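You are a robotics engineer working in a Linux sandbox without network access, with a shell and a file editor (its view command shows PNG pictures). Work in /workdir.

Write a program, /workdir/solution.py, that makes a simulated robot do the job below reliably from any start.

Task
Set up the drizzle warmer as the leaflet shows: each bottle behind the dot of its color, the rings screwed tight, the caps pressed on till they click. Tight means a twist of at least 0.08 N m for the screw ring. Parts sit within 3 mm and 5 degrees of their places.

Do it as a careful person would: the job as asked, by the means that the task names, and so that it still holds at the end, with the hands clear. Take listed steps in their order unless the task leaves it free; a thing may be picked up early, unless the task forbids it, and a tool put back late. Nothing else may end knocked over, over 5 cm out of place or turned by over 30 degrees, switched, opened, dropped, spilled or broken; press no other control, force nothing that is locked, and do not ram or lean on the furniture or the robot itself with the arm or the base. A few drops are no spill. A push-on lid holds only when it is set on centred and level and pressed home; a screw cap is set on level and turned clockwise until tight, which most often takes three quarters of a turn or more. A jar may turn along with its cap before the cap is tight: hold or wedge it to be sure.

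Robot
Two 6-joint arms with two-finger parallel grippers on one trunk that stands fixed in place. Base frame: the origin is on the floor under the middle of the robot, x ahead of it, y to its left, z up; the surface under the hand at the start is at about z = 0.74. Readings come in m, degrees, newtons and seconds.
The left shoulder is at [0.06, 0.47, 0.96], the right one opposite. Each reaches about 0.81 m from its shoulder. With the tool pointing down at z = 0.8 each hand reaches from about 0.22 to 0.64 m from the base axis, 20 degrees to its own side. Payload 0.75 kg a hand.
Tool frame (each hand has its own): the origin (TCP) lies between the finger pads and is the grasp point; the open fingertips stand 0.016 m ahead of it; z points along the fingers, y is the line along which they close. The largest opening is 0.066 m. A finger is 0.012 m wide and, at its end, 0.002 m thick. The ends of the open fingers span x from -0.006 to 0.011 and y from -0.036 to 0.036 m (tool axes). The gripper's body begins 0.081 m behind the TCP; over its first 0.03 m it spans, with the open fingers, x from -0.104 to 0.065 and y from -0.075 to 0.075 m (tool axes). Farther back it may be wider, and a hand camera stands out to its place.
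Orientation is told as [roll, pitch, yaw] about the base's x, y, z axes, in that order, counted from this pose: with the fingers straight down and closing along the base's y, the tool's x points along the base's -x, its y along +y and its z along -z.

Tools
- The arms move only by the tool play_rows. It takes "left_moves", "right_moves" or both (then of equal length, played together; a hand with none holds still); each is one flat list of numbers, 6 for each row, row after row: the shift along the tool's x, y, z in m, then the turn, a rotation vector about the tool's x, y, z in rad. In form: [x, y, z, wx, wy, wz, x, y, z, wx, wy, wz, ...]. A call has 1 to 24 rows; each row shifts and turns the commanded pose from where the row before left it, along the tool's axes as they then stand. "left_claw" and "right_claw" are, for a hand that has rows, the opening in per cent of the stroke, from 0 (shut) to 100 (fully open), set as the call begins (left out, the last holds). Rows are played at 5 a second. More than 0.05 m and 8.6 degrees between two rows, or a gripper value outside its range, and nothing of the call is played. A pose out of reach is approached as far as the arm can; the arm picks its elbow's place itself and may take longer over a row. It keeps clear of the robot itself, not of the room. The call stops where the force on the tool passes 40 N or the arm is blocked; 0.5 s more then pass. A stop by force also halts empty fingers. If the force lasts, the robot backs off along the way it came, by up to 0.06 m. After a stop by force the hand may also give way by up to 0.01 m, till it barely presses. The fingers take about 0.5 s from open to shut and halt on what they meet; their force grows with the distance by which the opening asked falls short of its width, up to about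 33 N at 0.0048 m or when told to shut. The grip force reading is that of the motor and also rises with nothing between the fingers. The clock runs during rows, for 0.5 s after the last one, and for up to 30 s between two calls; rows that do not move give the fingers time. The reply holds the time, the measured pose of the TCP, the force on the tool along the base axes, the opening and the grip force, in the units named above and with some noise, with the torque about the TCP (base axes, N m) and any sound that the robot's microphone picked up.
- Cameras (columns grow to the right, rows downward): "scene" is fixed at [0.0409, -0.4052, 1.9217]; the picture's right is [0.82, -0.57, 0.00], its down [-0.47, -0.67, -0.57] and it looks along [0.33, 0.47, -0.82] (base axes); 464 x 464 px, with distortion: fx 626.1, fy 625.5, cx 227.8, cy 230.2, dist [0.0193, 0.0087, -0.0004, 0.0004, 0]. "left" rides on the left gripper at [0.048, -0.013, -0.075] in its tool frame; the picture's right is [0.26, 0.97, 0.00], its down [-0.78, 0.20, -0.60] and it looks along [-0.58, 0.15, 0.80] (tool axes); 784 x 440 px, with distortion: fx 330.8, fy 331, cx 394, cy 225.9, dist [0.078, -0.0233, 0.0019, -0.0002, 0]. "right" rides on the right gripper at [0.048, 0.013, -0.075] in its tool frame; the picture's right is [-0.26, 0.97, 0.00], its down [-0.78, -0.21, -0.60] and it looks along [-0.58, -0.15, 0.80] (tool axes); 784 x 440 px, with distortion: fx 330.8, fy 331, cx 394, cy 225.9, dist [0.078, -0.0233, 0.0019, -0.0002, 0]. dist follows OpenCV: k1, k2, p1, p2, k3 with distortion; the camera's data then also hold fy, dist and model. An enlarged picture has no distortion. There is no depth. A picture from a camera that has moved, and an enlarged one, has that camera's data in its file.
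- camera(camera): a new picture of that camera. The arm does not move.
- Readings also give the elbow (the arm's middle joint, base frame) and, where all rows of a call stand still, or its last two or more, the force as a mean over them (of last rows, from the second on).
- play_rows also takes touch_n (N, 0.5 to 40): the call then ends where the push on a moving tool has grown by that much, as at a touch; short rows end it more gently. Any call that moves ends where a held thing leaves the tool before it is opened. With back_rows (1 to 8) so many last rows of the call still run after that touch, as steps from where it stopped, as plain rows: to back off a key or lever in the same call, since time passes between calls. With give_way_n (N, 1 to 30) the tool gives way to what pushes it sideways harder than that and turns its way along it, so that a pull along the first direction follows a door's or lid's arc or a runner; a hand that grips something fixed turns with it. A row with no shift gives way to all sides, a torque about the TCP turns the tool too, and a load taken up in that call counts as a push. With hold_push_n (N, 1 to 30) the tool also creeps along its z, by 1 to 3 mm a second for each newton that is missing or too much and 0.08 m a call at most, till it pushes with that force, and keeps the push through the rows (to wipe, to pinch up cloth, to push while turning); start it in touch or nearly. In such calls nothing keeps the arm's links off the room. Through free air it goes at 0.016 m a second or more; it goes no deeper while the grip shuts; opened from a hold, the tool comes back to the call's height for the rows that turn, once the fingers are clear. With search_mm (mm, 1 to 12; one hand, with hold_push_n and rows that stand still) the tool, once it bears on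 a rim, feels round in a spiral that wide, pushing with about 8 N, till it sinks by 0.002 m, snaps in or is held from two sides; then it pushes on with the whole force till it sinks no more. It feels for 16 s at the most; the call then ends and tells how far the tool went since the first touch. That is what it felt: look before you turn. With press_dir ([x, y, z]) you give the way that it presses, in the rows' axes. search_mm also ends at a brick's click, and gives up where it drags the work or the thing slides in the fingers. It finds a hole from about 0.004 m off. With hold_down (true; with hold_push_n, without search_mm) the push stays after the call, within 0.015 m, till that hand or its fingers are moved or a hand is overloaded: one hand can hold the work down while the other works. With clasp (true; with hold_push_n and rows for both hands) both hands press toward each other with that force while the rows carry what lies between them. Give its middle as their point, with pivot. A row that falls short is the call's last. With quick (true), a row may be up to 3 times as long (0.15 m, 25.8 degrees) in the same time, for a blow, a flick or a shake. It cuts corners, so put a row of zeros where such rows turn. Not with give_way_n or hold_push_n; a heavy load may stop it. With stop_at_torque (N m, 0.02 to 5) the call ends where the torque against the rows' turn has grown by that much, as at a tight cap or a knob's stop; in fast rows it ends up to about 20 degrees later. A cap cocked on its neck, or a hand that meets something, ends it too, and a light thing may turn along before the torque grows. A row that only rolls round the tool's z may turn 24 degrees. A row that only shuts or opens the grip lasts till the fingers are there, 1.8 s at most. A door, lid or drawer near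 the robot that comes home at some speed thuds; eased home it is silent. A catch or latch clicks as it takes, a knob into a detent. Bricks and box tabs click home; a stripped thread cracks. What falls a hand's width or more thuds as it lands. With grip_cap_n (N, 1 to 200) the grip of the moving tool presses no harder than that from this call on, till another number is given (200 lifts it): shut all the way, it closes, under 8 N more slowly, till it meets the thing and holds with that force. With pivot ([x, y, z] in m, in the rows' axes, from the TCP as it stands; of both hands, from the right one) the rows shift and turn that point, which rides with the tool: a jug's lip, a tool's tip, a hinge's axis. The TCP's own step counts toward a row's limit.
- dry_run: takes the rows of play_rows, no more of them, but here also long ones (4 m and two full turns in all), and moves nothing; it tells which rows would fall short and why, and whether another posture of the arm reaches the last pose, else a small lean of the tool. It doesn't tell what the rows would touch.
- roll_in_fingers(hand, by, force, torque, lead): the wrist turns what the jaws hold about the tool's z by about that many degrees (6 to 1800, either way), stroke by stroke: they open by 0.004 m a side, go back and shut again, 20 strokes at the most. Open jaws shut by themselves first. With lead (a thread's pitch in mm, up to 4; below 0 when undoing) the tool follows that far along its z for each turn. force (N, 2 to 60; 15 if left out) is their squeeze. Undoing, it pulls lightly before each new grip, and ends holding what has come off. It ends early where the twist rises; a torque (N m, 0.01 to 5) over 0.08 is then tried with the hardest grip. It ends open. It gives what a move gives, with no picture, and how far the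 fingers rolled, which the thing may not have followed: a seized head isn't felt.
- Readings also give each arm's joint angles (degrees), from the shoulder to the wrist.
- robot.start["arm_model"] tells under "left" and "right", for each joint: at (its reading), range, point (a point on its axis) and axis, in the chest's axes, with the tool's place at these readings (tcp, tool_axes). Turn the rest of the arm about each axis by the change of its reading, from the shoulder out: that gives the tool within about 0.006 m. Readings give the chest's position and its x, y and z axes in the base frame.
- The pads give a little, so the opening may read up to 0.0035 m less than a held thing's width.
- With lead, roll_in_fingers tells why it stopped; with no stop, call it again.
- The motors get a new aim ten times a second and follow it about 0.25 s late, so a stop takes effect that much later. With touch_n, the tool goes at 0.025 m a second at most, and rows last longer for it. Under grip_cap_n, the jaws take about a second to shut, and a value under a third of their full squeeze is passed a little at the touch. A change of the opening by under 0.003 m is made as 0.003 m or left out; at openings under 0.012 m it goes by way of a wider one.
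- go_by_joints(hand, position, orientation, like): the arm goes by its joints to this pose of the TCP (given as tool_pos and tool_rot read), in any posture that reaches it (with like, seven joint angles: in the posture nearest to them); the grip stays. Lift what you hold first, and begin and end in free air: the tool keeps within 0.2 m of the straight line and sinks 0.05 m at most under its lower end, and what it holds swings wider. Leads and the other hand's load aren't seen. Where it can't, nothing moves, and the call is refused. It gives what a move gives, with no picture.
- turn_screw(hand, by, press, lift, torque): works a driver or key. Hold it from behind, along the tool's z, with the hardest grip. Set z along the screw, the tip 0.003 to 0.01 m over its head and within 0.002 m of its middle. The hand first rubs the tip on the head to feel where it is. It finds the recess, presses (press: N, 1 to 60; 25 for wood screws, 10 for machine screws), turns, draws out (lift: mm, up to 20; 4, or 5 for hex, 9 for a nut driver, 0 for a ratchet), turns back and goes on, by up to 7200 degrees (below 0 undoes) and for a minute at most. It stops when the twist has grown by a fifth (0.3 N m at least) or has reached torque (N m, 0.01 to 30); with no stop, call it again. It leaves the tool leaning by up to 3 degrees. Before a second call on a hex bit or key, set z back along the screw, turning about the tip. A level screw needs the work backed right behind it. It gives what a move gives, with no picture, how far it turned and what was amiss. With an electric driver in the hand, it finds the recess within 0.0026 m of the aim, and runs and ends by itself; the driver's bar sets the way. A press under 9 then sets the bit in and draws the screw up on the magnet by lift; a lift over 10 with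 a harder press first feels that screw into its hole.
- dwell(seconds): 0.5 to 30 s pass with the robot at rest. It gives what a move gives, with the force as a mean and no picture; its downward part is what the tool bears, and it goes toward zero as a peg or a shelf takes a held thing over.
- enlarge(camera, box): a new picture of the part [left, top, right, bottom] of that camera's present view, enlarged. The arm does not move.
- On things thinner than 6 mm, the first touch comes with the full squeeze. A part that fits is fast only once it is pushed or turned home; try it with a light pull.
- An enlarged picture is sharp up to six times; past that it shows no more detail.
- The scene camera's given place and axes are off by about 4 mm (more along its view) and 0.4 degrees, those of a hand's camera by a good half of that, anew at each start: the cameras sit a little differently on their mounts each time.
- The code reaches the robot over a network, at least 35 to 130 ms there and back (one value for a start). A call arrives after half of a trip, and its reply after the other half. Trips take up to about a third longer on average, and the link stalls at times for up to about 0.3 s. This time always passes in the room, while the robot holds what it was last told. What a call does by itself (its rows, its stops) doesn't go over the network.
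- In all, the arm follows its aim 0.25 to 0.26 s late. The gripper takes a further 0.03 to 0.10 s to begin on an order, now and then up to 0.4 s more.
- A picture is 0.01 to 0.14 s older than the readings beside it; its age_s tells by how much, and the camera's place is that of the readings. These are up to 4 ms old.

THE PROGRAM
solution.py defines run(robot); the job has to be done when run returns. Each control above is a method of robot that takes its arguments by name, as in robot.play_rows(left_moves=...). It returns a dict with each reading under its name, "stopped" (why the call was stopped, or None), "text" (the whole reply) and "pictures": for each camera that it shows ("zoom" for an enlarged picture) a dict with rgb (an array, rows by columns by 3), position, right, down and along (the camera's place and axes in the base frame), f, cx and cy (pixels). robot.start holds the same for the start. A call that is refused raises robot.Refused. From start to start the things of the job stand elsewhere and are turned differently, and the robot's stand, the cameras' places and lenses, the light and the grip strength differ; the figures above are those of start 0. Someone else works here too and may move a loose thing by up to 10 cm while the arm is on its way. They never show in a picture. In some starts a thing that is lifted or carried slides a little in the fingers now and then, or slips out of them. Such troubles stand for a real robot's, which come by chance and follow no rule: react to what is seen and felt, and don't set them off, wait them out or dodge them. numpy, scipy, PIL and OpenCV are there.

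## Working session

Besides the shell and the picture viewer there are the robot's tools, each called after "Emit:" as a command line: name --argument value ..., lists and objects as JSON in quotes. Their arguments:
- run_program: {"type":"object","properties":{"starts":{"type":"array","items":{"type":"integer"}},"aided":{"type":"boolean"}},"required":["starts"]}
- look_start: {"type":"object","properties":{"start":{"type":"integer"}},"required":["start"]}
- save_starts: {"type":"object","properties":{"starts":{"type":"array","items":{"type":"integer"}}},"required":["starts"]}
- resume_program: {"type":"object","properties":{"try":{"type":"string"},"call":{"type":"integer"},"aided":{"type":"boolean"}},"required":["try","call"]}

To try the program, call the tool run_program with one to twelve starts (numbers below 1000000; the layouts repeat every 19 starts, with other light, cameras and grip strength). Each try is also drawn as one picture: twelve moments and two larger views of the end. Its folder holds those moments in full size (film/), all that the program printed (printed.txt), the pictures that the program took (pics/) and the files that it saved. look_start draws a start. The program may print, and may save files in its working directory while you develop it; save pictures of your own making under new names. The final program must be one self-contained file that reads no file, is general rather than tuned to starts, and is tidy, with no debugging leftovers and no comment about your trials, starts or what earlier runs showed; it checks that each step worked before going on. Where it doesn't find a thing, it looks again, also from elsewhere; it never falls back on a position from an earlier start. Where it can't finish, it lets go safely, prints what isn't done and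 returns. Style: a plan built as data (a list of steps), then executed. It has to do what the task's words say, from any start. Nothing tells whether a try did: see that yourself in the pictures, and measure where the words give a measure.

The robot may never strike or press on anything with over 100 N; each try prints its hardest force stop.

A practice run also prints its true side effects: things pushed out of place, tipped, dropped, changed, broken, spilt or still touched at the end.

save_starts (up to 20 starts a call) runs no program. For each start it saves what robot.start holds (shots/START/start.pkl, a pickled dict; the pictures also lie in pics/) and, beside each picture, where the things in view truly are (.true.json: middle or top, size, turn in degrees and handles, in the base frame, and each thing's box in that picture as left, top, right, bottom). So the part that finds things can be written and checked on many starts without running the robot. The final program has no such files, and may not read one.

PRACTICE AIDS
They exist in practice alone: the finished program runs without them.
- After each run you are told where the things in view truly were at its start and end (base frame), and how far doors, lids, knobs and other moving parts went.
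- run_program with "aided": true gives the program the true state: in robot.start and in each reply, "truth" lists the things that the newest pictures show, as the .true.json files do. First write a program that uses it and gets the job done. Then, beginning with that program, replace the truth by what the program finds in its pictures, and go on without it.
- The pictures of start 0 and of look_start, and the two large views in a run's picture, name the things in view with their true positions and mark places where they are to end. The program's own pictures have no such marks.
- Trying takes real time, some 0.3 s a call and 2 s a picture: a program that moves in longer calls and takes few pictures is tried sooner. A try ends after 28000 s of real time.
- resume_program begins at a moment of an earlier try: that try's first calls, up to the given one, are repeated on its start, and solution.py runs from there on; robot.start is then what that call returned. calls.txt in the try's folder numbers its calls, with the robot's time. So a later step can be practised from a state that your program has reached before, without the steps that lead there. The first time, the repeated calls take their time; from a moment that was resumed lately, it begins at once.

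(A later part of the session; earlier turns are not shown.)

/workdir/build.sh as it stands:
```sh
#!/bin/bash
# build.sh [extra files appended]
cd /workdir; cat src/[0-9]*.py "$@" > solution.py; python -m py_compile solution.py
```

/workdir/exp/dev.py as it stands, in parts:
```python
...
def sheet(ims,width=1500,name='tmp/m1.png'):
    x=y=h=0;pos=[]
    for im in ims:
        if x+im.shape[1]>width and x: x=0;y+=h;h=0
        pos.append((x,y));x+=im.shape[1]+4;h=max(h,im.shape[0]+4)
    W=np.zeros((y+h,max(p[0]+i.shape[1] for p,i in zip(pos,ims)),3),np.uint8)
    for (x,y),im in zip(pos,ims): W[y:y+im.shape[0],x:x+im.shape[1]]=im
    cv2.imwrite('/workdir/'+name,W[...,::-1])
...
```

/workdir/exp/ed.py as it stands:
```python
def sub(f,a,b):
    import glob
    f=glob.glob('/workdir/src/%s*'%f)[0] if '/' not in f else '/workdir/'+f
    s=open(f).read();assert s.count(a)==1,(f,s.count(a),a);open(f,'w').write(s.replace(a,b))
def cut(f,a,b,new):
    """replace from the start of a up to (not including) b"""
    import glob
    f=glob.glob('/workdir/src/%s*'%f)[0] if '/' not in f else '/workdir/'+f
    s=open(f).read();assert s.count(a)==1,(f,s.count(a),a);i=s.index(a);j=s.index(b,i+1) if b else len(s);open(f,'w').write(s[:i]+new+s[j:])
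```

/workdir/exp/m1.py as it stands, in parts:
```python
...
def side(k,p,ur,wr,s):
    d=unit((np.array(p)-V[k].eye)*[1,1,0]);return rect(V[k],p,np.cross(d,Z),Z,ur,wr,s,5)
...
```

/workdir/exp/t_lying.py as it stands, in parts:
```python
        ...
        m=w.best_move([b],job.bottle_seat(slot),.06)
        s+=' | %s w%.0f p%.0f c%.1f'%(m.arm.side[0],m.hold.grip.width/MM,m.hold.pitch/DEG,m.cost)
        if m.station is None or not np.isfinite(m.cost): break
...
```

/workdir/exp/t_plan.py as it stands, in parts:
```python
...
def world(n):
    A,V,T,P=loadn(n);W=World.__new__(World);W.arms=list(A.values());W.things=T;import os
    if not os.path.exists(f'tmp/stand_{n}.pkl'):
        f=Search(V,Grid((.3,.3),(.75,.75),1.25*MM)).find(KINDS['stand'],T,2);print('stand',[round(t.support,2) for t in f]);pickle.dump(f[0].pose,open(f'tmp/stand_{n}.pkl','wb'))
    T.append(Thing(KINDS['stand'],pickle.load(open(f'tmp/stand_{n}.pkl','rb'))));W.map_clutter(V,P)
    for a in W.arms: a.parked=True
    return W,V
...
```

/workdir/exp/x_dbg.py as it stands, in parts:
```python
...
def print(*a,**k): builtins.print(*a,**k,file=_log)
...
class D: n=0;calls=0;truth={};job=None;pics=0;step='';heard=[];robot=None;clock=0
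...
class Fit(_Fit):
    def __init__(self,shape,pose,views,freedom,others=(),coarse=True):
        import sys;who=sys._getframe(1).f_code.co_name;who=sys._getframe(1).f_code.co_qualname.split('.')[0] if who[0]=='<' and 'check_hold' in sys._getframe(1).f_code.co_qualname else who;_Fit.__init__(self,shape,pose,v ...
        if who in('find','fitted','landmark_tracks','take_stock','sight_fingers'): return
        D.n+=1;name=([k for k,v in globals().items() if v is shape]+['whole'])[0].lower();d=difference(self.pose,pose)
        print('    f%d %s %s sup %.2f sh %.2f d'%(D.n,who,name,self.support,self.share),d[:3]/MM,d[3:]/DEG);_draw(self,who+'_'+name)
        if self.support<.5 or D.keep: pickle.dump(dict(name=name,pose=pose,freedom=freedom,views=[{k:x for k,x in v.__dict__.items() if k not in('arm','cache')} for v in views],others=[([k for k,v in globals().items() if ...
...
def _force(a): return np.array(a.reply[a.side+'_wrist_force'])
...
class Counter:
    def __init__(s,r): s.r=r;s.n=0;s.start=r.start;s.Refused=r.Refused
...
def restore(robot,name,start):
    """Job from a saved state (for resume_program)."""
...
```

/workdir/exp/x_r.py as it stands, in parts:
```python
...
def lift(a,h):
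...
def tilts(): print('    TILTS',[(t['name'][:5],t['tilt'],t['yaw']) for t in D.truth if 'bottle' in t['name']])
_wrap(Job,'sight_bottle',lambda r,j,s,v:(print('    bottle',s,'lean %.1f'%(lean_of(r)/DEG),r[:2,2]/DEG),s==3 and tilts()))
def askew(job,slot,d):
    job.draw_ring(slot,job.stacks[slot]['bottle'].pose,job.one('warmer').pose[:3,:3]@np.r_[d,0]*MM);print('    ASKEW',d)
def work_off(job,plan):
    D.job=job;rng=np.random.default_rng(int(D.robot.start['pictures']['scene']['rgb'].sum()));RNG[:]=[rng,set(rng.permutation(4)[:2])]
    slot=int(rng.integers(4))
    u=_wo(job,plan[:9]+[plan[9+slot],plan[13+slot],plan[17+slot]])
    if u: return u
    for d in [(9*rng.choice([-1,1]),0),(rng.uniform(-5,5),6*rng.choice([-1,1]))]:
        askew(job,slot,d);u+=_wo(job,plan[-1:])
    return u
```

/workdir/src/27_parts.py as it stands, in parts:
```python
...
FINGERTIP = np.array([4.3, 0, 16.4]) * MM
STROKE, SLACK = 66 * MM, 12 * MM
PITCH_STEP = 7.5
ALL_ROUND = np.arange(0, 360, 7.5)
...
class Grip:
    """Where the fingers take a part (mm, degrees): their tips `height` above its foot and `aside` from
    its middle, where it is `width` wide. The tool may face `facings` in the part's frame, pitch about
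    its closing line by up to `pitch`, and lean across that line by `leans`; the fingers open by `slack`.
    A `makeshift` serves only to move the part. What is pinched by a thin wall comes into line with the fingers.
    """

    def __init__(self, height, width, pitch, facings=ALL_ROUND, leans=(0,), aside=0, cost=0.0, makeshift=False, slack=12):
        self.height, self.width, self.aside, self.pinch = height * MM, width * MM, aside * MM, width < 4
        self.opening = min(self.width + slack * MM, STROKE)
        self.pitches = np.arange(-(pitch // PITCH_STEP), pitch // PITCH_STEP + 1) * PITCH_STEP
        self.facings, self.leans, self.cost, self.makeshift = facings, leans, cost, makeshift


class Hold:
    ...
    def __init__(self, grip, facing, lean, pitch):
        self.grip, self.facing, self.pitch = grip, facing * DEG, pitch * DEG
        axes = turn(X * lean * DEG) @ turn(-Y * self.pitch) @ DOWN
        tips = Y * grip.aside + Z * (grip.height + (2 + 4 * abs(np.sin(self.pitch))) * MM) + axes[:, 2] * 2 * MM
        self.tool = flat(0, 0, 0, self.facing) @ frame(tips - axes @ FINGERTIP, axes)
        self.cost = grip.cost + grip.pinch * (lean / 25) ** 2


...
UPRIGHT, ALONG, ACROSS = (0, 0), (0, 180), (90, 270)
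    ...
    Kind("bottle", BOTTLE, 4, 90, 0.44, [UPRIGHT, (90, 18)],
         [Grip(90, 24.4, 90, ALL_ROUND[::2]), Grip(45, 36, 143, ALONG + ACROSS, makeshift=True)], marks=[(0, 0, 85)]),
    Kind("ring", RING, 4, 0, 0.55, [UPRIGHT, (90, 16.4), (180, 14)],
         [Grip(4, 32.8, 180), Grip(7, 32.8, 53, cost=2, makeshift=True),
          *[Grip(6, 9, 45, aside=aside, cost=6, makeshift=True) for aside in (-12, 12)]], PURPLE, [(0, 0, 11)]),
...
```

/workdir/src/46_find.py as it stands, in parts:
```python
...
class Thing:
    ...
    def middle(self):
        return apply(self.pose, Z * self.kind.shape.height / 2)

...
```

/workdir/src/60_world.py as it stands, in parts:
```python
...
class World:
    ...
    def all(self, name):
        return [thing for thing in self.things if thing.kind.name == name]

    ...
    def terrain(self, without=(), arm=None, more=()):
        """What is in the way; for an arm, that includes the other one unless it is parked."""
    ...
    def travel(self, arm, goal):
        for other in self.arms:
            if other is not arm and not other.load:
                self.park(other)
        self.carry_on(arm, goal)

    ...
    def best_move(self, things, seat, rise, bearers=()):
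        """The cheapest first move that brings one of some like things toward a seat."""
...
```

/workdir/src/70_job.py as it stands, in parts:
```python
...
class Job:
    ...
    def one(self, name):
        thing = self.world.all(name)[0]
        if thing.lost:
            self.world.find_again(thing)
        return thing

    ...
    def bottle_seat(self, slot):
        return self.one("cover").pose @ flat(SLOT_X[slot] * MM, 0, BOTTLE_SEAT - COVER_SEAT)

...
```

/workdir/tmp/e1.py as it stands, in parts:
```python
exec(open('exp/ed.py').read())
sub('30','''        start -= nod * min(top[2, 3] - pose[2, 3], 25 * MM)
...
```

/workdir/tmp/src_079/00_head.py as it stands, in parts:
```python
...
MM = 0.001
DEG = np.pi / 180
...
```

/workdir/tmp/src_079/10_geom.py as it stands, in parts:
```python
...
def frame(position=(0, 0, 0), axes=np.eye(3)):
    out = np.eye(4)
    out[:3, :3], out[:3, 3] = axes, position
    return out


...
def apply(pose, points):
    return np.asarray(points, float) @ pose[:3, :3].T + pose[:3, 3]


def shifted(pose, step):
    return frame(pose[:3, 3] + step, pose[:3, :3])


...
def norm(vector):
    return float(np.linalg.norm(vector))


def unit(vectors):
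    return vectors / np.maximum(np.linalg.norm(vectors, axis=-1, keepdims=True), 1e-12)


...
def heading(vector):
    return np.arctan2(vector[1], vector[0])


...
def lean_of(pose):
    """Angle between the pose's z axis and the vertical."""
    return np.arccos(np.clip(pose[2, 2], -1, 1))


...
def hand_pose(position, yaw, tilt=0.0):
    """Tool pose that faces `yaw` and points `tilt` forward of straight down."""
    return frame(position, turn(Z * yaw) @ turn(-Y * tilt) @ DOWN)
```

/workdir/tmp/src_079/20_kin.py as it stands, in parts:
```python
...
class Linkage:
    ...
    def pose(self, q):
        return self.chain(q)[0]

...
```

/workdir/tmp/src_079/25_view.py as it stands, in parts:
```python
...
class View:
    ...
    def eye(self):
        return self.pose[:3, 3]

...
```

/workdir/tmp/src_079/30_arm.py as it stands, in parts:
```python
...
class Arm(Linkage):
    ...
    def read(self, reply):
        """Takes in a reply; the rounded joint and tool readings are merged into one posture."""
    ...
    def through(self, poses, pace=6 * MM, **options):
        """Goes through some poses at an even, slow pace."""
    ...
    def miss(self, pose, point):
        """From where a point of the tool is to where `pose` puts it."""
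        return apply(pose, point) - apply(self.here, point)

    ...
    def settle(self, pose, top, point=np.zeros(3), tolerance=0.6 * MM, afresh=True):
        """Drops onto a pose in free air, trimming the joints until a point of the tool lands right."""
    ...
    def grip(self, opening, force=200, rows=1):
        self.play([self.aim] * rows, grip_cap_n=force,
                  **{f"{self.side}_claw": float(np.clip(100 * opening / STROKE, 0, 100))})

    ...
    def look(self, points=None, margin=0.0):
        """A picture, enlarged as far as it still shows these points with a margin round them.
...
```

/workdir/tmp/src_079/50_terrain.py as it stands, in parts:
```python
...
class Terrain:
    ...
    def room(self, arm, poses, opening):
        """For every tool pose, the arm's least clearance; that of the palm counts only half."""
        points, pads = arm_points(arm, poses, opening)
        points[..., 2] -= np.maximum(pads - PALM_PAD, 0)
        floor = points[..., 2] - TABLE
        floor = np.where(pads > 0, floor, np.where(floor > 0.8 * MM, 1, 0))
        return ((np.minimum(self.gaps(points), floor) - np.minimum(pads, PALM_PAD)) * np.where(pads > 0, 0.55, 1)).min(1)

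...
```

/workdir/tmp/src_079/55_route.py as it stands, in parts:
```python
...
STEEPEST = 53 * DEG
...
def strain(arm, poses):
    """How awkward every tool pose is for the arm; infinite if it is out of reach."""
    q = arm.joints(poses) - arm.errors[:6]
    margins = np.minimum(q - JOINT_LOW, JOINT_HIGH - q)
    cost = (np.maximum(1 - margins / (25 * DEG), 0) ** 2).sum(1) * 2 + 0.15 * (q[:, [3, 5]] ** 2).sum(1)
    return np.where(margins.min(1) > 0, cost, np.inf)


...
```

View /workdir/tmp/m1.png

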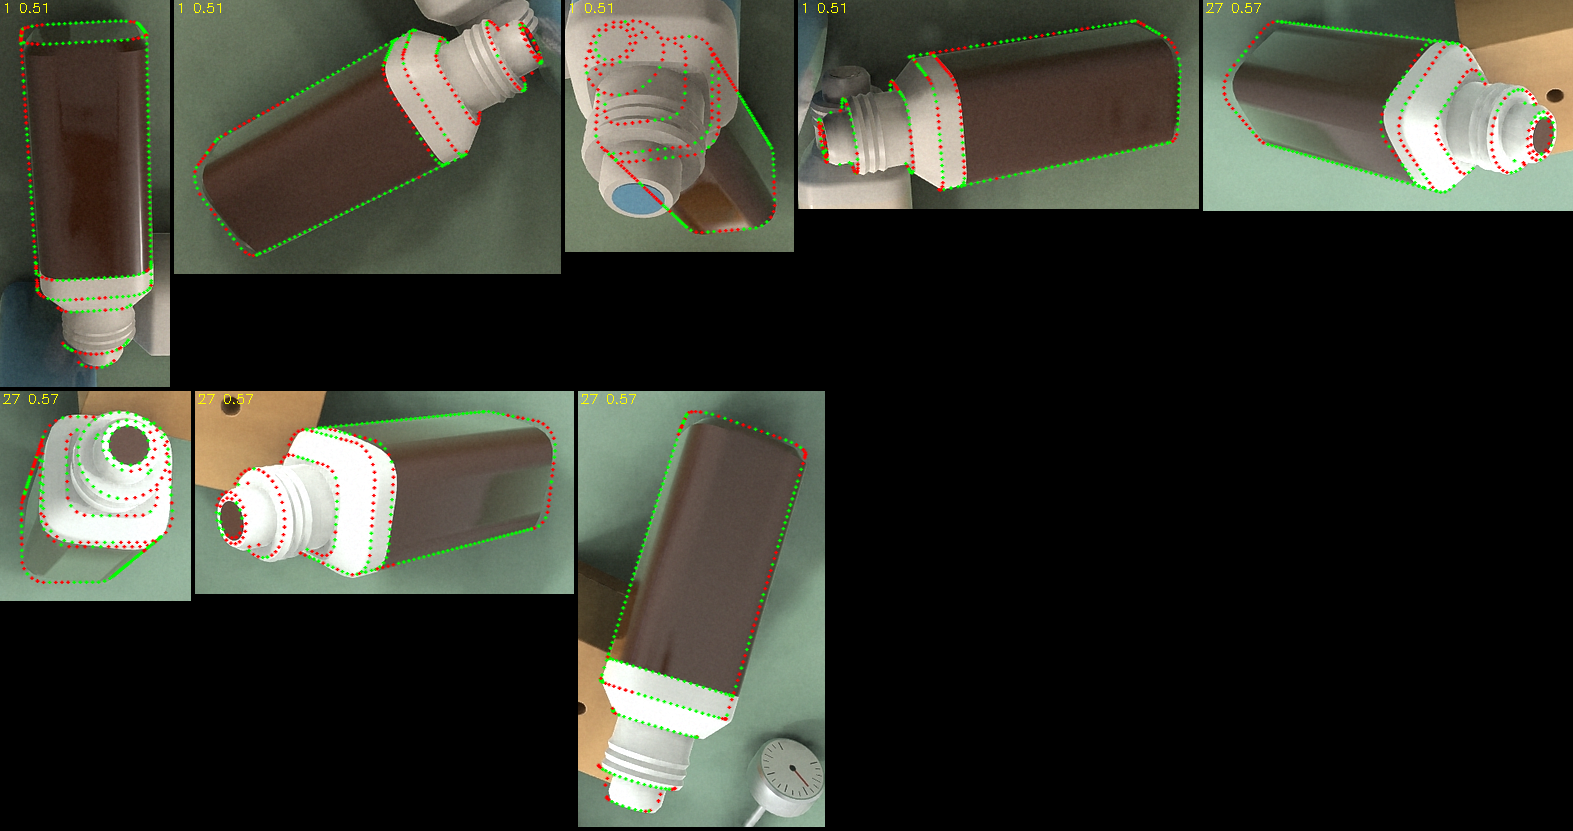

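```bash
cd /workdir && python - <<'EOF'
exec(open('exp/ed.py').read())
sub('27','''    """Where the fingers take a part (mm, degrees): their tips `height` above its foot and `aside` from
    its middle, where it is `width` wide. The tool may face `facings` in the part's frame, pitch about
    its closing line by up to `pitch`, and lean across that line by `leans`; the fingers open by `slack`.
''','''    """Where the fingers take a part (mm, degrees): `height` above its foot and `aside` from its middle, where it
    is `width` wide; their tips reach `depth` beyond. The tool may face `facings` in the part's frame, pitch about
    its closing line by up to `pitch`, and lean across that line by `leans`; the fingers open by `slack`.
''')
sub('27','''    def __init__(self, height, width, pitch, facings=ALL_ROUND, leans=(0,), aside=0, cost=0.0, makeshift=False, slack=12):
        self.height, self.width, self.aside, self.pinch = height * MM, width * MM, aside * MM, width < 4
        self.opening = min(self.width + slack * MM, STROKE)
''','''    def __init__(self, height, width, pitch, facings=ALL_ROUND, leans=(0,), aside=0, cost=0.0, makeshift=False,
                 slack=12, depth=2):
        self.height, self.width, self.aside, self.depth = np.array([height, width, aside, depth]) * MM
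        self.opening, self.pinch = min(self.width + slack * MM, STROKE), width < 4
''')
sub('27','+ axes[:, 2] * 2 * MM','+ axes[:, 2] * grip.depth')
sub('27','''Grip(45, 36, 143, ALONG + ACROSS, makeshift=True)], marks=[(0, 0, 85)]),''','''Grip(45, 36, 143, ALONG + ACROSS, makeshift=True, depth=8)],
         marks=[(0, 0, 85)]),''')
EOF
cat src/50*.py; cat > exp/t_572d.py <<'EOF'
import os,sys,time
os.chdir('/workdir/tmp')
exec(open('/workdir/exp/dev.py').read())
P=print
exec(open('/workdir/exp/x_dbg.py').read())
class R: start={};n=0
D.robot=R
job=restore(R,'/workdir/runs/083_start572/state_570.pkl',572);w=job.world
for t in w.things: P(t.kind.name,t.middle/MM,round(lean_of(t.pose)/DEG),t.placed,t.lost)
b=next(b for b in w.all('bottle') if not b.placed);b.lost=False;k=b.kind
terr=w.terrain([b]);tools=b.pose@k.tools;a=w.arms[0]
for h,t in zip(k.holds,tools):
    if -t[2,2]>np.cos(STEEPEST) and abs(t[2,1])<.05: P('w%.0f f%.0f p%.0f'%(h.grip.width/MM,h.facing/DEG,h.pitch/DEG),'strain %.1f room %.1f'%(strain(a,t[None])[0],terr.room(a,t[None],h.grip.opening)[0]/MM))
im=np.clip(w.terrain().layers[...,0]*2,0,255).astype(np.uint8);sheet([np.dstack([im[::-1]]*3)])
EOF
python exp/t_572d.py | awk '{printf "%s; ", $0} NR%3==0{print ""}'
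```

```text
# ---------------------------------------------------------------------------------------------
# Keeping clear of things
# ---------------------------------------------------------------------------------------------

AREA = Grid((0.16, -0.36), (0.8, 0.8), 1.25 * MM)
REACHES = np.array([0, 1, 2, 3, 5, 8, 12, 18, 26])
FAR = REACHES[-1] * AREA.cell


def lattice(*axes):
    return np.array(list(itertools.product(*axes))) * MM


FINGER_POINTS = np.vstack([
    lattice(np.linspace(np.interp(z, (-71, -48, 16.4), (-31, -24, -0.9)), np.interp(z, (-50, -37, 16.4), (28, 20, 9.4)), 4),
            (np.interp(z, (-48, 16.4), (6, 0)), np.interp(z, (-48, 16.4), (29, 2))), [z])
    for z in (16.4, 13, 9, 4, -2, -9, -17, -26, -36, -47, -58, -70)])
PALM_POINTS = np.vstack([
    lattice((-31, -11, 9, 28), np.linspace(-80, 80, 9), (-72, -100)),
    *[lattice([x], (-24, -14, -4), [z]) for x, z in ((40, -80), (56, -70), (65, -83), (53, -93))],
    lattice(np.linspace(-120, -45, 5), (-35, -12, 12, 35), (-95, -145)),
    lattice((-35, 0, 35), (-35, 35), np.linspace(-120, -225, 5)),
    lattice((-40, 40), [0], np.linspace(-120, -225, 5))])
PALM_PAD, FOREARM_PAD, SWEEP_GAP = 1 * MM, 40 * MM, 16 * MM
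STRAY = 0.11
TRUNK_FRONT, TRUNK_HEIGHT = 0.186, 98


def arm_points(arm, poses, opening, load=np.zeros((0, 3))):
    """Points on load, fingers, palm and forearm for every tool pose, and how thickly each is padded."""
    finger = FINGER_POINTS + Y * opening / 2
    hand = np.vstack([load, finger, finger * [1, -1, 1], PALM_POINTS * [1, arm.mirror, 1]])
    wrists, shares = arm.wrist(poses)[:, None], np.linspace(0, 1, 12)[:, None]
    forearm = wrists + shares * (arm.elbow(arm.joints(poses))[:, None] - wrists)
    pads = np.repeat([0, PALM_PAD, FOREARM_PAD], [len(load) + 2 * len(finger), len(PALM_POINTS), len(shares)])
    return np.hstack([hand @ poses[:, :3, :3].transpose(0, 2, 1) + poses[:, None, :3, 3], forearm]), pads


class Terrain:
    """A map of how high things stand (in mm), from the robot's trunk to the wall on its left.

    A lost thing may lie anywhere near where it was last, and on top of anything there.
    """

    def __init__(self, clutter, things, wall):
        heights, self.wall = clutter.copy(), wall
        heights[AREA.floor[..., 0] < TRUNK_FRONT] = TRUNK_HEIGHT
        for thing in (thing for thing in things if not thing.lost):
            points = thing.points
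            tops = np.ceil((points[:, 2] - TABLE) / MM)
            corners = np.rint((points[:, :2] - AREA.low) / AREA.cell * 8).astype(np.int32)
            own = np.zeros_like(heights)
            for top in np.arange(tops.max(), 0, -3)[::-1]:
                cv2.fillConvexPoly(own, cv2.convexHull(corners[tops > top - 3]), int(top), shift=3)
            heights = np.maximum(heights, own)
        strays = np.zeros_like(heights)
        for thing in (thing for thing in things if thing.lost):
            shape, near = thing.kind.shape, thing.covers(AREA.floor, STRAY)
            strays[near] = np.maximum(strays[near], int(max(shape.height, min(2 * shape.radius, 0.07)) / MM))
        heights, layers = heights + strays, []
        for step in range(1, REACHES[-1] + 1):
            heights = cv2.dilate(heights, cv2.getStructuringElement(cv2.MORPH_CROSS if step % 3 else cv2.MORPH_RECT, (3, 3)))
            if step in REACHES:
                layers.append(heights)
        self.layers = np.stack(layers, -1)

    def gaps(self, points, wall_slack=0.0):
        """Distance from points to the nearest thing; beyond FAR only the height above things counts."""
        rows, columns = AREA.cells(points)
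        gaps, tallest = self.wall + wall_slack - points[..., 1], self.layers[rows, columns, -1]
        near = (tallest > 0) & (points[..., 2] < TABLE + tallest * MM + 2 * FAR)
        tops = self.layers[rows[near], columns[near]]
        above = np.maximum(points[near][:, 2:] - TABLE - tops * MM, 0)
        gaps[near] = np.minimum(gaps[near], np.where(tops > 0, np.hypot(REACHES[:-1] * AREA.cell, above), 1).min(1))
        return gaps

    def room(self, arm, poses, opening):
        """For every tool pose, the arm's least clearance; that of the palm counts only half."""
        points, pads = arm_points(arm, poses, opening)
        points[..., 2] -= np.maximum(pads - PALM_PAD, 0)
        floor = points[..., 2] - TABLE
        floor = np.where(pads > 0, floor, np.where(floor > 0.8 * MM, 1, 0))
        return ((np.minimum(self.gaps(points), floor) - np.minimum(pads, PALM_PAD)) * np.where(pads > 0, 0.55, 1)).min(1)

    def passable(self, arm, poses):
        """Whether the arm, as it is loaded, can sweep through these poses."""
        points, pads = arm_points(arm, poses, arm.opening, *([arm.load.points] if arm.load else []))
        points[..., 2] -= np.maximum(pads - PALM_PAD, 0)
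        gaps = np.minimum(self.gaps(points, SWEEP_GAP), points[..., 2] - TABLE)
        return (gaps - np.minimum(pads, PALM_PAD)).min() > SWEEP_GAP


warmer [ 618.9  172.7  765.4] 0 False False; cover [ 619.9  171.8  800.5] 0 True False; liner [ 618.9  172.7  779.2] 0 True False; 
stand [ 580.2  432.3  760.8] 0 False False; bottle [ 561.2  378.1  758.0] 90 False True; bottle [ 602.0   90.1  815.6] 0 True False; 
bottle [ 626.3  199.1  815.5] 0 True False; bottle [ 614.2  144.3  815.6] 0 True False; ring [466.1 -27.2 747.0] 0 False False; 
ring [569.4 -75.2 747.0] 0 False False; ring [410.0 -34.4 747.0] 0 False False; ring [ 352.6   22.5  747.0] 0 False False; 
cap [513.6 -91.4 747.0] 90 False False; cap [620.4 -33.7 749.5] 0 False False; cap [ 444.1 -169.2  749.5] 0 False False; 
cap [ 481.8 -208.4  749.6] 0 False False; thermometer [ 424.3  537.1  748.8] 79 False False; nozzle [ 438.5   52.9  756.4] 0 False False; 
nozzle [325.0 -37.2 756.4] 0 False False; nozzle [ 540.4 -173.7  756.5] 0 False False; nozzle [649.0 -75.5 756.6] 0 False False; 
w24 f0 p38 strain inf room -8.2; w24 f0 p45 strain inf room -0.6; w24 f0 p52 strain inf room -0.6; 
w24 f0 p60 strain inf room 0.0; w24 f0 p68 strain inf room 0.0; w24 f0 p75 strain inf room 0.0; 
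w24 f0 p82 strain 1.3 room 0.0; w24 f0 p90 strain 0.3 room 0.0; w24 f180 p-90 strain inf room 0.0; 
w24 f180 p-82 strain inf room 0.0; w24 f180 p-75 strain inf room 0.0; w24 f180 p-68 strain inf room 0.0; 
w24 f180 p-60 strain inf room 0.0; w24 f180 p-52 strain inf room 0.0; w24 f180 p-45 strain inf room -0.6; 
w24 f180 p-38 strain inf room -0.6; w36 f0 p38 strain inf room -10.2; w36 f0 p45 strain inf room -0.6; 
w36 f0 p52 strain inf room -0.6; w36 f0 p60 strain inf room 0.0; w36 f0 p68 strain 2.2 room 0.0; 
w36 f0 p75 strain 0.6 room 0.0; w36 f0 p82 strain 0.2 room 0.0; w36 f0 p90 strain 0.0 room 0.0; 
w36 f0 p98 strain 0.0 room 0.0; w36 f0 p105 strain 0.0 room 0.0; w36 f0 p112 strain 0.6 room 0.0; 
w36 f0 p120 strain 2.0 room 0.0; w36 f0 p128 strain inf room 0.0; w36 f0 p135 strain 4.6 room 0.0; 
w36 f0 p142 strain inf room 0.0; w36 f180 p-142 strain 2.8 room -10.2; w36 f180 p-135 strain 2.6 room 0.0; 
w36 f180 p-128 strain inf room 0.0; w36 f180 p-120 strain inf room 0.0; w36 f180 p-112 strain 2.6 room 0.0; 
w36 f180 p-105 strain 2.8 room 0.0; w36 f180 p-98 strain 3.3 room 0.0; w36 f180 p-90 strain inf room 0.0; 
w36 f180 p-82 strain inf room 0.0; w36 f180 p-75 strain inf room 0.0; w36 f180 p-68 strain inf room 0.0; 
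w36 f180 p-60 strain inf room 0.0; w36 f180 p-52 strain inf room 0.0; w36 f180 p-45 strain inf room 0.0; 
w36 f180 p-38 strain inf room -0.6; 
```

View /workdir/tmp/m1.png

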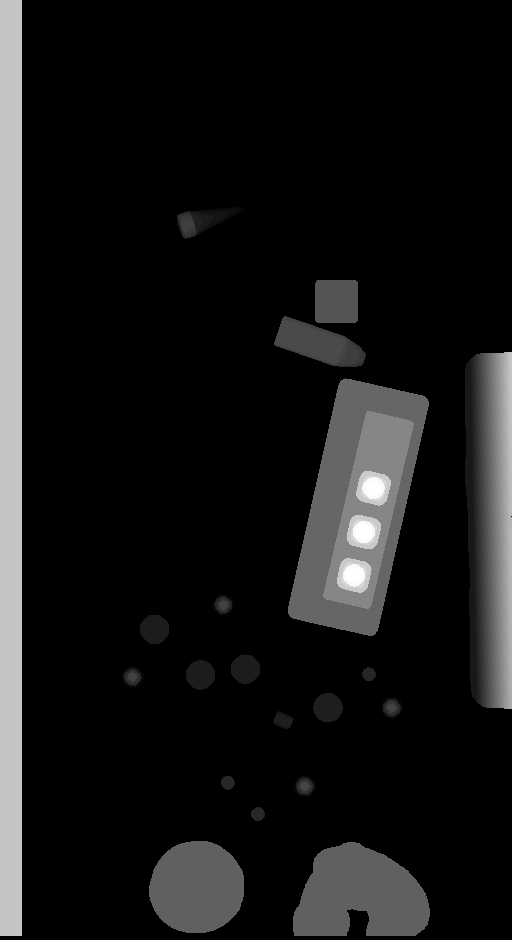

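```bash
cd /workdir && python - <<'EOF'
exec(open('exp/ed.py').read())
sub('27','''[Grip(90, 24.4, 90, ALL_ROUND[::2]), Grip(45, 36, 143, ALONG + ACROSS, makeshift=True, depth=8)],
''','''[Grip(90, 24.4, 90, ALL_ROUND[::2]),
          *[Grip(height, 36, 143, ALONG + ACROSS, cost=cost, makeshift=True, depth=8) for height, cost in ((42, 0), (16, 2))]],
''')
s=open('exp/t_572d.py').read()
s=s[:s.index('for t in w.things')]+'''b=next(b for b in w.all('bottle') if not b.placed);b.lost=False;t=time.time();s=''
for hop in range(4):
    m=w.best_move([b],job.bottle_seat(b.slot),.06)
    s+=' | %s h%.0f w%.0f p%.0f c%.1f'%(m.arm.side[0],m.hold.grip.height/MM,m.hold.grip.width/MM,m.hold.pitch/DEG,m.cost)
    if m.station is None or not np.isfinite(m.cost): break
    b.pose=m.station;s+=' ->%.2f %.2f lean%.0f tgt%.0f'%(*b.middle[:2],lean_of(b.pose)/DEG,lean_of(m.target)/DEG)
P(s,time.time()-t)
'''
open('exp/t_572d.py','w').write(s)
EOF
python exp/t_572d.py; sed -i "s/' | %s w%.0f p%.0f c%.1f'%(m.arm.side\[0\],/' | %s h%.0f w%.0f p%.0f c%.1f'%(m.arm.side[0],m.hold.grip.height\/MM,/" exp/t_lying.py; ls runs/083_start585/state*; tail -22 runs/083_start588/log.txt | cut -c1-200
```

```text
 | l h16 w36 p112 c19.1 ->0.40 0.32 lean90 tgt90 | l h90 w24 p52 c10.0 ->0.49 0.10 lean0 tgt0 | l h90 w24 p15 c1.7 5.229366779327393
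runs/083_start585/state_0.pkl
runs/083_start585/state_102.pkl
runs/083_start585/state_1026.pkl
runs/083_start585/state_1062.pkl
runs/083_start585/state_145.pkl
runs/083_start585/state_163.pkl
runs/083_start585/state_224.pkl
runs/083_start585/state_243.pkl
runs/083_start585/state_364.pkl
runs/083_start585/state_386.pkl
runs/083_start585/state_491.pkl
runs/083_start585/state_610.pkl
runs/083_start585/state_703.pkl
runs/083_start585/state_759.pkl
runs/083_start585/state_918.pkl
    f70 sight_bottle whole sup 0.78 sh 0.56 d [ 0.4  1.8 -0.9] [ 0.0 -0.0  0.1]
    bottle 0 lean 0.1 [-0.0 -0.0]
    f71 sight_bottle whole sup 0.69 sh 0.81 d [ 0.3  0.9 -0.6] [-0.0 -0.1 -0.3]
    bottle 1 lean 0.1 [-0.1  0.0]
    f72 sight_bottle whole sup 0.78 sh 0.75 d [ 0.5  1.0 -0.5] [-0.3  0.0 -0.5]
    bottle 2 lean 0.3 [ 0.0  0.3]
    f73 sight_bottle whole sup 0.79 sh 0.74 d [-0.1  1.6 -0.4] [-0.3  0.1 -0.6]
    bottle 3 lean 0.3 [ 0.1  0.3]
    TILTS [('pink ', 0, 86.0), ('white', 0, -95.0), ('choco', 0, -96.0), ('blue ', 0, 174.0)]
    ASKEW (-1.9942823194331902, np.int64(-6))
== 22 see that all bottles stand upright call 838 t 1049 cpu 162 mem 266
    f74 sight_bottle whole sup 0.77 sh 0.56 d [-0.9  2.0 -0.5] [ 0.2  0.3  0.2]
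    bottle 0 lean 0.4 [ 0.3 -0.2]
    f75 sight_bottle whole sup 0.69 sh 0.81 d [ 1.5  0.6 -0.3] [-0.2 -0.4 -0.2]
    bottle 1 lean 0.5 [-0.4  0.2]
    f76 sight_bottle whole sup 0.75 sh 0.75 d [ 0.3  0.9 -0.2] [-0.4 -0.2 -0.4]
    bottle 2 lean 0.4 [-0.2  0.4]
    f77 sight_bottle whole sup 0.76 sh 0.74 d [-0.2  1.5  0.0] [-0.4 -0.0 -0.5]
    bottle 3 lean 0.4 [-0.0  0.4]
    TILTS [('pink ', 0, 86.0), ('white', 0, -94.0), ('choco', 0, -96.0), ('blue ', 0, 174.0)]
The warmer is set up.
calls 852 clock 1070.7 real 1266
```

```bash
cd /workdir && sed -n 150,309p src/30*.py
```

```text
    def spin(self, angle, step=ROW_SPIN, **options):
        """Turns the tool about its own z axis; returns False if the call was cut short."""
        rows = min(int(abs(angle) / step) + 1, MAX_ROWS)
        self.aim = self.aim @ flat(0, 0, 0, angle)
        moves = [0, 0, 0, 0, 0, float(angle) / rows] * rows
        return self.take_reply(self.robot.play_rows(**{f"{self.side}_moves": moves}, **options))

    def jump(self, q):
        """Goes to a posture by the joints; afterwards the motors' aim is known exactly."""
        aim = self.pose(q)
        angles = Rotation.from_matrix(aim[:3, :3] @ DOWN).as_euler("xyz", degrees=True)
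        try:
            reply = self.robot.go_by_joints(hand=self.side, position=aim[:3, 3].tolist(), orientation=angles.tolist(),
                                            like=np.insert(q * self.signs / DEG, 2, 0).tolist())
        except self.robot.Refused:
            start = self.joints(self.aim)
            return self.play([self.pose(between) for between in
                              np.linspace(start, q, int(abs(q - start).max() / (5 * DEG)) + 2)[1:]])
        self.aim = aim
        return self.take_reply(reply)

    def go(self, q):
        """Goes to a posture by the joints, leading each by what its friction holds back."""
        return self.jump(q + self.lag(q, np.sign(q - self.q) * (RUN_UP > 0)))

    def rest(self):
        """Aims the motors at where the arm is, so that it presses on nothing."""
        self.jump(self.q + self.lag(self.q, np.zeros(6)))

    def follow(self, path, **options):
        """Follows a list of joint readings, each joint led by what its friction holds back."""
        aims, ways, anchor = [], np.zeros(6), self.q.copy()
        travel = np.ptp(np.vstack([self.q, path]), axis=0)
        for q in path:
            moved = (abs(q - anchor) > 0.03 * DEG) & (travel > 0.1 * DEG)
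            ways = np.where(moved, np.sign(q - anchor), ways)
            anchor = np.where(moved, q, anchor)
            aims.append(self.pose(q + self.lag(q, ways)))
        self.play(aims, **options)
        return ways

    def line(self, start, end, pace):
        """Joint readings along a straight move that starts and ends gently."""
        twist = difference(end, start)
        rows = int(max(norm(twist[:3]) / pace, norm(twist[3:]) / (5.5 * DEG)) * 1.3) + 3
        return [self.readings_for(nudged(start, twist * s)) for s in eased(rows)]

    def through(self, poses, pace=6 * MM, **options):
        """Goes through some poses at an even, slow pace."""
        path = []
        for last, pose in zip([self.here, *poses], poses):
            twist = difference(pose, last)
            rows = int(max(norm(twist[:3]) / pace, norm(twist[3:]) / (2.5 * DEG))) + 1
            path += [self.readings_for(nudged(last, twist * (k + 1) / rows)) for k in range(rows)]
        self.follow(path, **options)

    def lift(self, height):
        self.move(self.within_reach(shifted(self.here, Z * height)))

    def move(self, pose, pace=0.03):
        before = self.q
        ways = self.follow(self.line(self.here, pose, pace))
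        self.lag.learn(self.q, np.where(abs(self.q - before) > 2.5 * DEG, ways, 0), self.joints(self.aim) - self.q)

    def slide(self, step, shares=(0.6, 0.9, 1.0), **options):
        """Shifts the motors' aim without turning it."""
        return self.play([shifted(self.aim, step * share) for share in shares], **options)

    def miss(self, pose, point):
        """From where a point of the tool is to where `pose` puts it."""
        return apply(pose, point) - apply(self.here, point)

    def drop(self, pose, top):
        """Comes down from `top` in one brisk move, after a run-up that takes the slack out of the joints.

        The tool nods a little about what it holds, so that the shoulder, which sticks most, keeps moving.
        """
        goal, start = self.readings_for(pose), self.readings_for(top)
        slope = self.jacobian(start)
        lever = top[:3, :3] @ (self.load.hold[:3, 3] if self.load else FINGERTIP)
        sink, nod = np.linalg.solve(slope, np.c_[np.r_[-Z, 0, 0, 0], np.r_[np.cross(lever, slope[3:, 1]), slope[3:, 1]]]).T
        nod *= max(-SHOULDER_SHARE / slope[2, 1] - sink[1], 0) / max(nod[1], 0.5)
        start -= nod * min(top[2, 3] - pose[2, 3], 25 * MM, MOST_NOD / max(abs(nod).max(), 1))
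        ways = np.where(sink + nod < 0, -1, 1) * (RUN_UP > 0)
        back = -ways * RUN_UP
        back[1] += min((RUN_UP_HEIGHT - slope[2] @ back) / slope[2, 1], 0)
        lead = self.drop_lag(goal, ways) + self.trim
        if not any(self.jump(start + back + lead) and self.jump(start + lead) for _ in range(2)):
            raise Setback(f"the {self.side} arm has met something: {self.reply['stopped']}")
        self.jump(goal + lead)
        return ways

    def settle(self, pose, top, point=np.zeros(3), tolerance=0.6 * MM, afresh=True):
        """Drops onto a pose in free air, trimming the joints until a point of the tool lands right."""
        if afresh:
            self.trim = np.zeros(6)
        for gain in (0.9, 0.7, 0.5, 0.0):
            ways = self.drop(pose, top)
            miss = self.miss(pose, point)
            if not afresh and miss[2] < -BLOCKED:
                break
            if norm(miss) > ASTRAY or self.reply["stopped"]:
                raise Setback(f"the {self.side} arm does not get where it should")
            self.trim += gain * (self.readings_for(pose) - self.q) * (0.5 if norm(miss) < tolerance else 1)
            if miss[2] > -BLOCKED:
                self.trim += self.drop_lag(self.q, ways)
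                self.drop_lag.learn(self.q, ways, self.joints(self.aim) - self.q)
                self.trim -= self.drop_lag(self.q, ways)
            if norm(miss) < tolerance:
                break

    def lower(self, pose, point=np.zeros(3), press=4 * MM, stride=4 * MM):
        """Goes down to a pose, or until the aim is `press` farther than the tool; returns the height left."""
        owed = 0.0
        while True:
            miss = self.miss(pose, point)
            if miss[2] > -0.4 * MM or owed > press:
                return -miss[2]
            step = min(stride, max(-miss[2], 1 * MM))
            if not self.slide(np.r_[np.clip(miss[:2], -MM, MM) * (owed < press / 2), -step], (0.5, 1.0)):
                return -self.miss(pose, point)[2]
            owed = max(owed + step - (self.miss(pose, point)[2] - miss[2]), 0)

    def grip(self, opening, force=200, rows=1):
        self.play([self.aim] * rows, grip_cap_n=force,
                  **{f"{self.side}_claw": float(np.clip(100 * opening / STROKE, 0, 100))})

    # -- camera

    def view_from(self, tool):
        """The view that the camera would have with the tool at a pose, less its picture."""
        view = copy.copy(self.lens)
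        view.tool, view.pose, view.opening = tool, tool @ nudged(self.mount, self.errors[10:16]), self.opening
        return view

    def look(self, points=None, margin=0.0):
        """A picture, enlarged as far as it still shows these points with a margin round them.

        The arm is first given time to stop swinging.
        """
        self.take_reply(self.robot.dwell(seconds=0.5))
        if points is not None:
            local = apply(inverse(self.camera_pose(self.q, self.errors)), np.reshape(points, (-1, 3)))
            spots, border = self.lens.pixels(local), margin * self.lens.focal[0] / np.maximum(local[:, 2:], 0.05)
            low, high = (spots - border).min(0), (spots + border).max(0)
            half = self.picture_size / 2 * max(((high - low) / self.picture_size).max(), 1 / 5)
            if half[0] < 0.4 * self.picture_size[0]:
                middle = np.clip((low + high) / 2, half, self.picture_size - half)
                box = np.r_[middle - half, middle + half].round().astype(int).tolist()
                return View(self.robot.enlarge(camera=self.side, box=box)["pictures"]["zoom"], self)
        return View(self.robot.camera(camera=self.side)["pictures"][self.side], self)


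def eased(rows):
    """Shares of the way at the end of each row, slow over the first two and the last three rows."""
    index = np.arange(rows)
    speed = np.minimum(np.minimum((index + 1) / 2, ((rows - index) / 3) ** 1.5), 1)
    return np.cumsum(speed) / speed.sum()
```

```bash
cd /workdir && python - <<'EOF'
s=open('exp/x_r.py').read()
a=s.index('def askew');b=s.index('def work_off')
s=s[:a]+'''def askew(job,slot,d):
    w,arm=job.world,job.world.arms[0];way=job.one('warmer').pose[:3,:3]@unit(np.r_[d,0.]);crown=apply(job.stacks[slot]['bottle'].pose,Z*.137)
    poses=np.array([hand_pose(crown-way*.02,heading(crown-arm.shoulder)+yaw*DEG,pitch*DEG)@frame(-FINGERTIP) for yaw in range(-60,61,15) for pitch in np.arange(0,5)*PITCH_STEP])
    costs=strain(arm,poses)+strain(arm,poses+frame(way*.03)-np.eye(4))-3*abs(poses[:,:3,1]@way);g=poses[costs.argmin()]
    arm.grip(0,rows=3);w.travel(arm,shifted(g,Z*.04));arm.settle(g,shifted(g,Z*.02),FINGERTIP,2*MM)
    arm.through([shifted(g,way*(.02-.009+norm(d)*MM))],4*MM);print('    ASKEW',d,arm.miss(g,FINGERTIP)/MM,_force(arm));arm.lift(.05);arm.grip(STROKE);arm.look();tilts()
'''+s[b:]
s=s.replace("[(9*rng.choice([-1,1]),0),(rng.uniform(-5,5),6*rng.choice([-1,1]))]","[(14*rng.choice([-1,1]),0),(20*rng.choice([-1,1]),rng.uniform(-5,5))]")
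open('exp/x_r.py','w').write(s)
EOF
./build.sh exp/x_dbg.py exp/x_r.py; python -c "import solution"; python exp/t_lying.py 083_start585 491 3 "[(0.45,0.5)]" 2>&1 | tail -9 | cut -c1-200
```

```text
[ 0.6  0.1  0.8] 0.6475000000000001
(0.45, 0.5) 0  | l h42 w36 p60 c17.2 ->0.44 0.01 lean0 tgt7 | l h90 w24 p38 c6.7 2.5s
(0.45, 0.5) 45  | l h42 w36 p90 c17.6 ->0.40 0.32 lean90 tgt90 | l h90 w24 p-45 c13.3 4.8s
(0.45, 0.5) 90  | l h90 w24 p-90 c17.7 ->0.38 0.04 lean90 tgt90 | l h90 w24 p-45 c13.1 4.0s
(0.45, 0.5) 135  | l h42 w36 p-60 c17.4 ->0.44 0.01 lean0 tgt7 | l h90 w24 p38 c6.7 2.1s
(0.45, 0.5) 180  | l h90 w24 p-90 c17.3 ->0.38 0.04 lean90 tgt90 | l h90 w24 p-45 c13.1 4.4s
(0.45, 0.5) 225  | l h90 w24 p-45 c13.9 2.2s
(0.45, 0.5) 270  | l h90 w24 p-45 c14.5 2.2s
(0.45, 0.5) 315  | l h42 w36 p-60 c17.6 ->0.44 0.01 lean0 tgt7 | l h90 w24 p38 c6.7 2.3s
```

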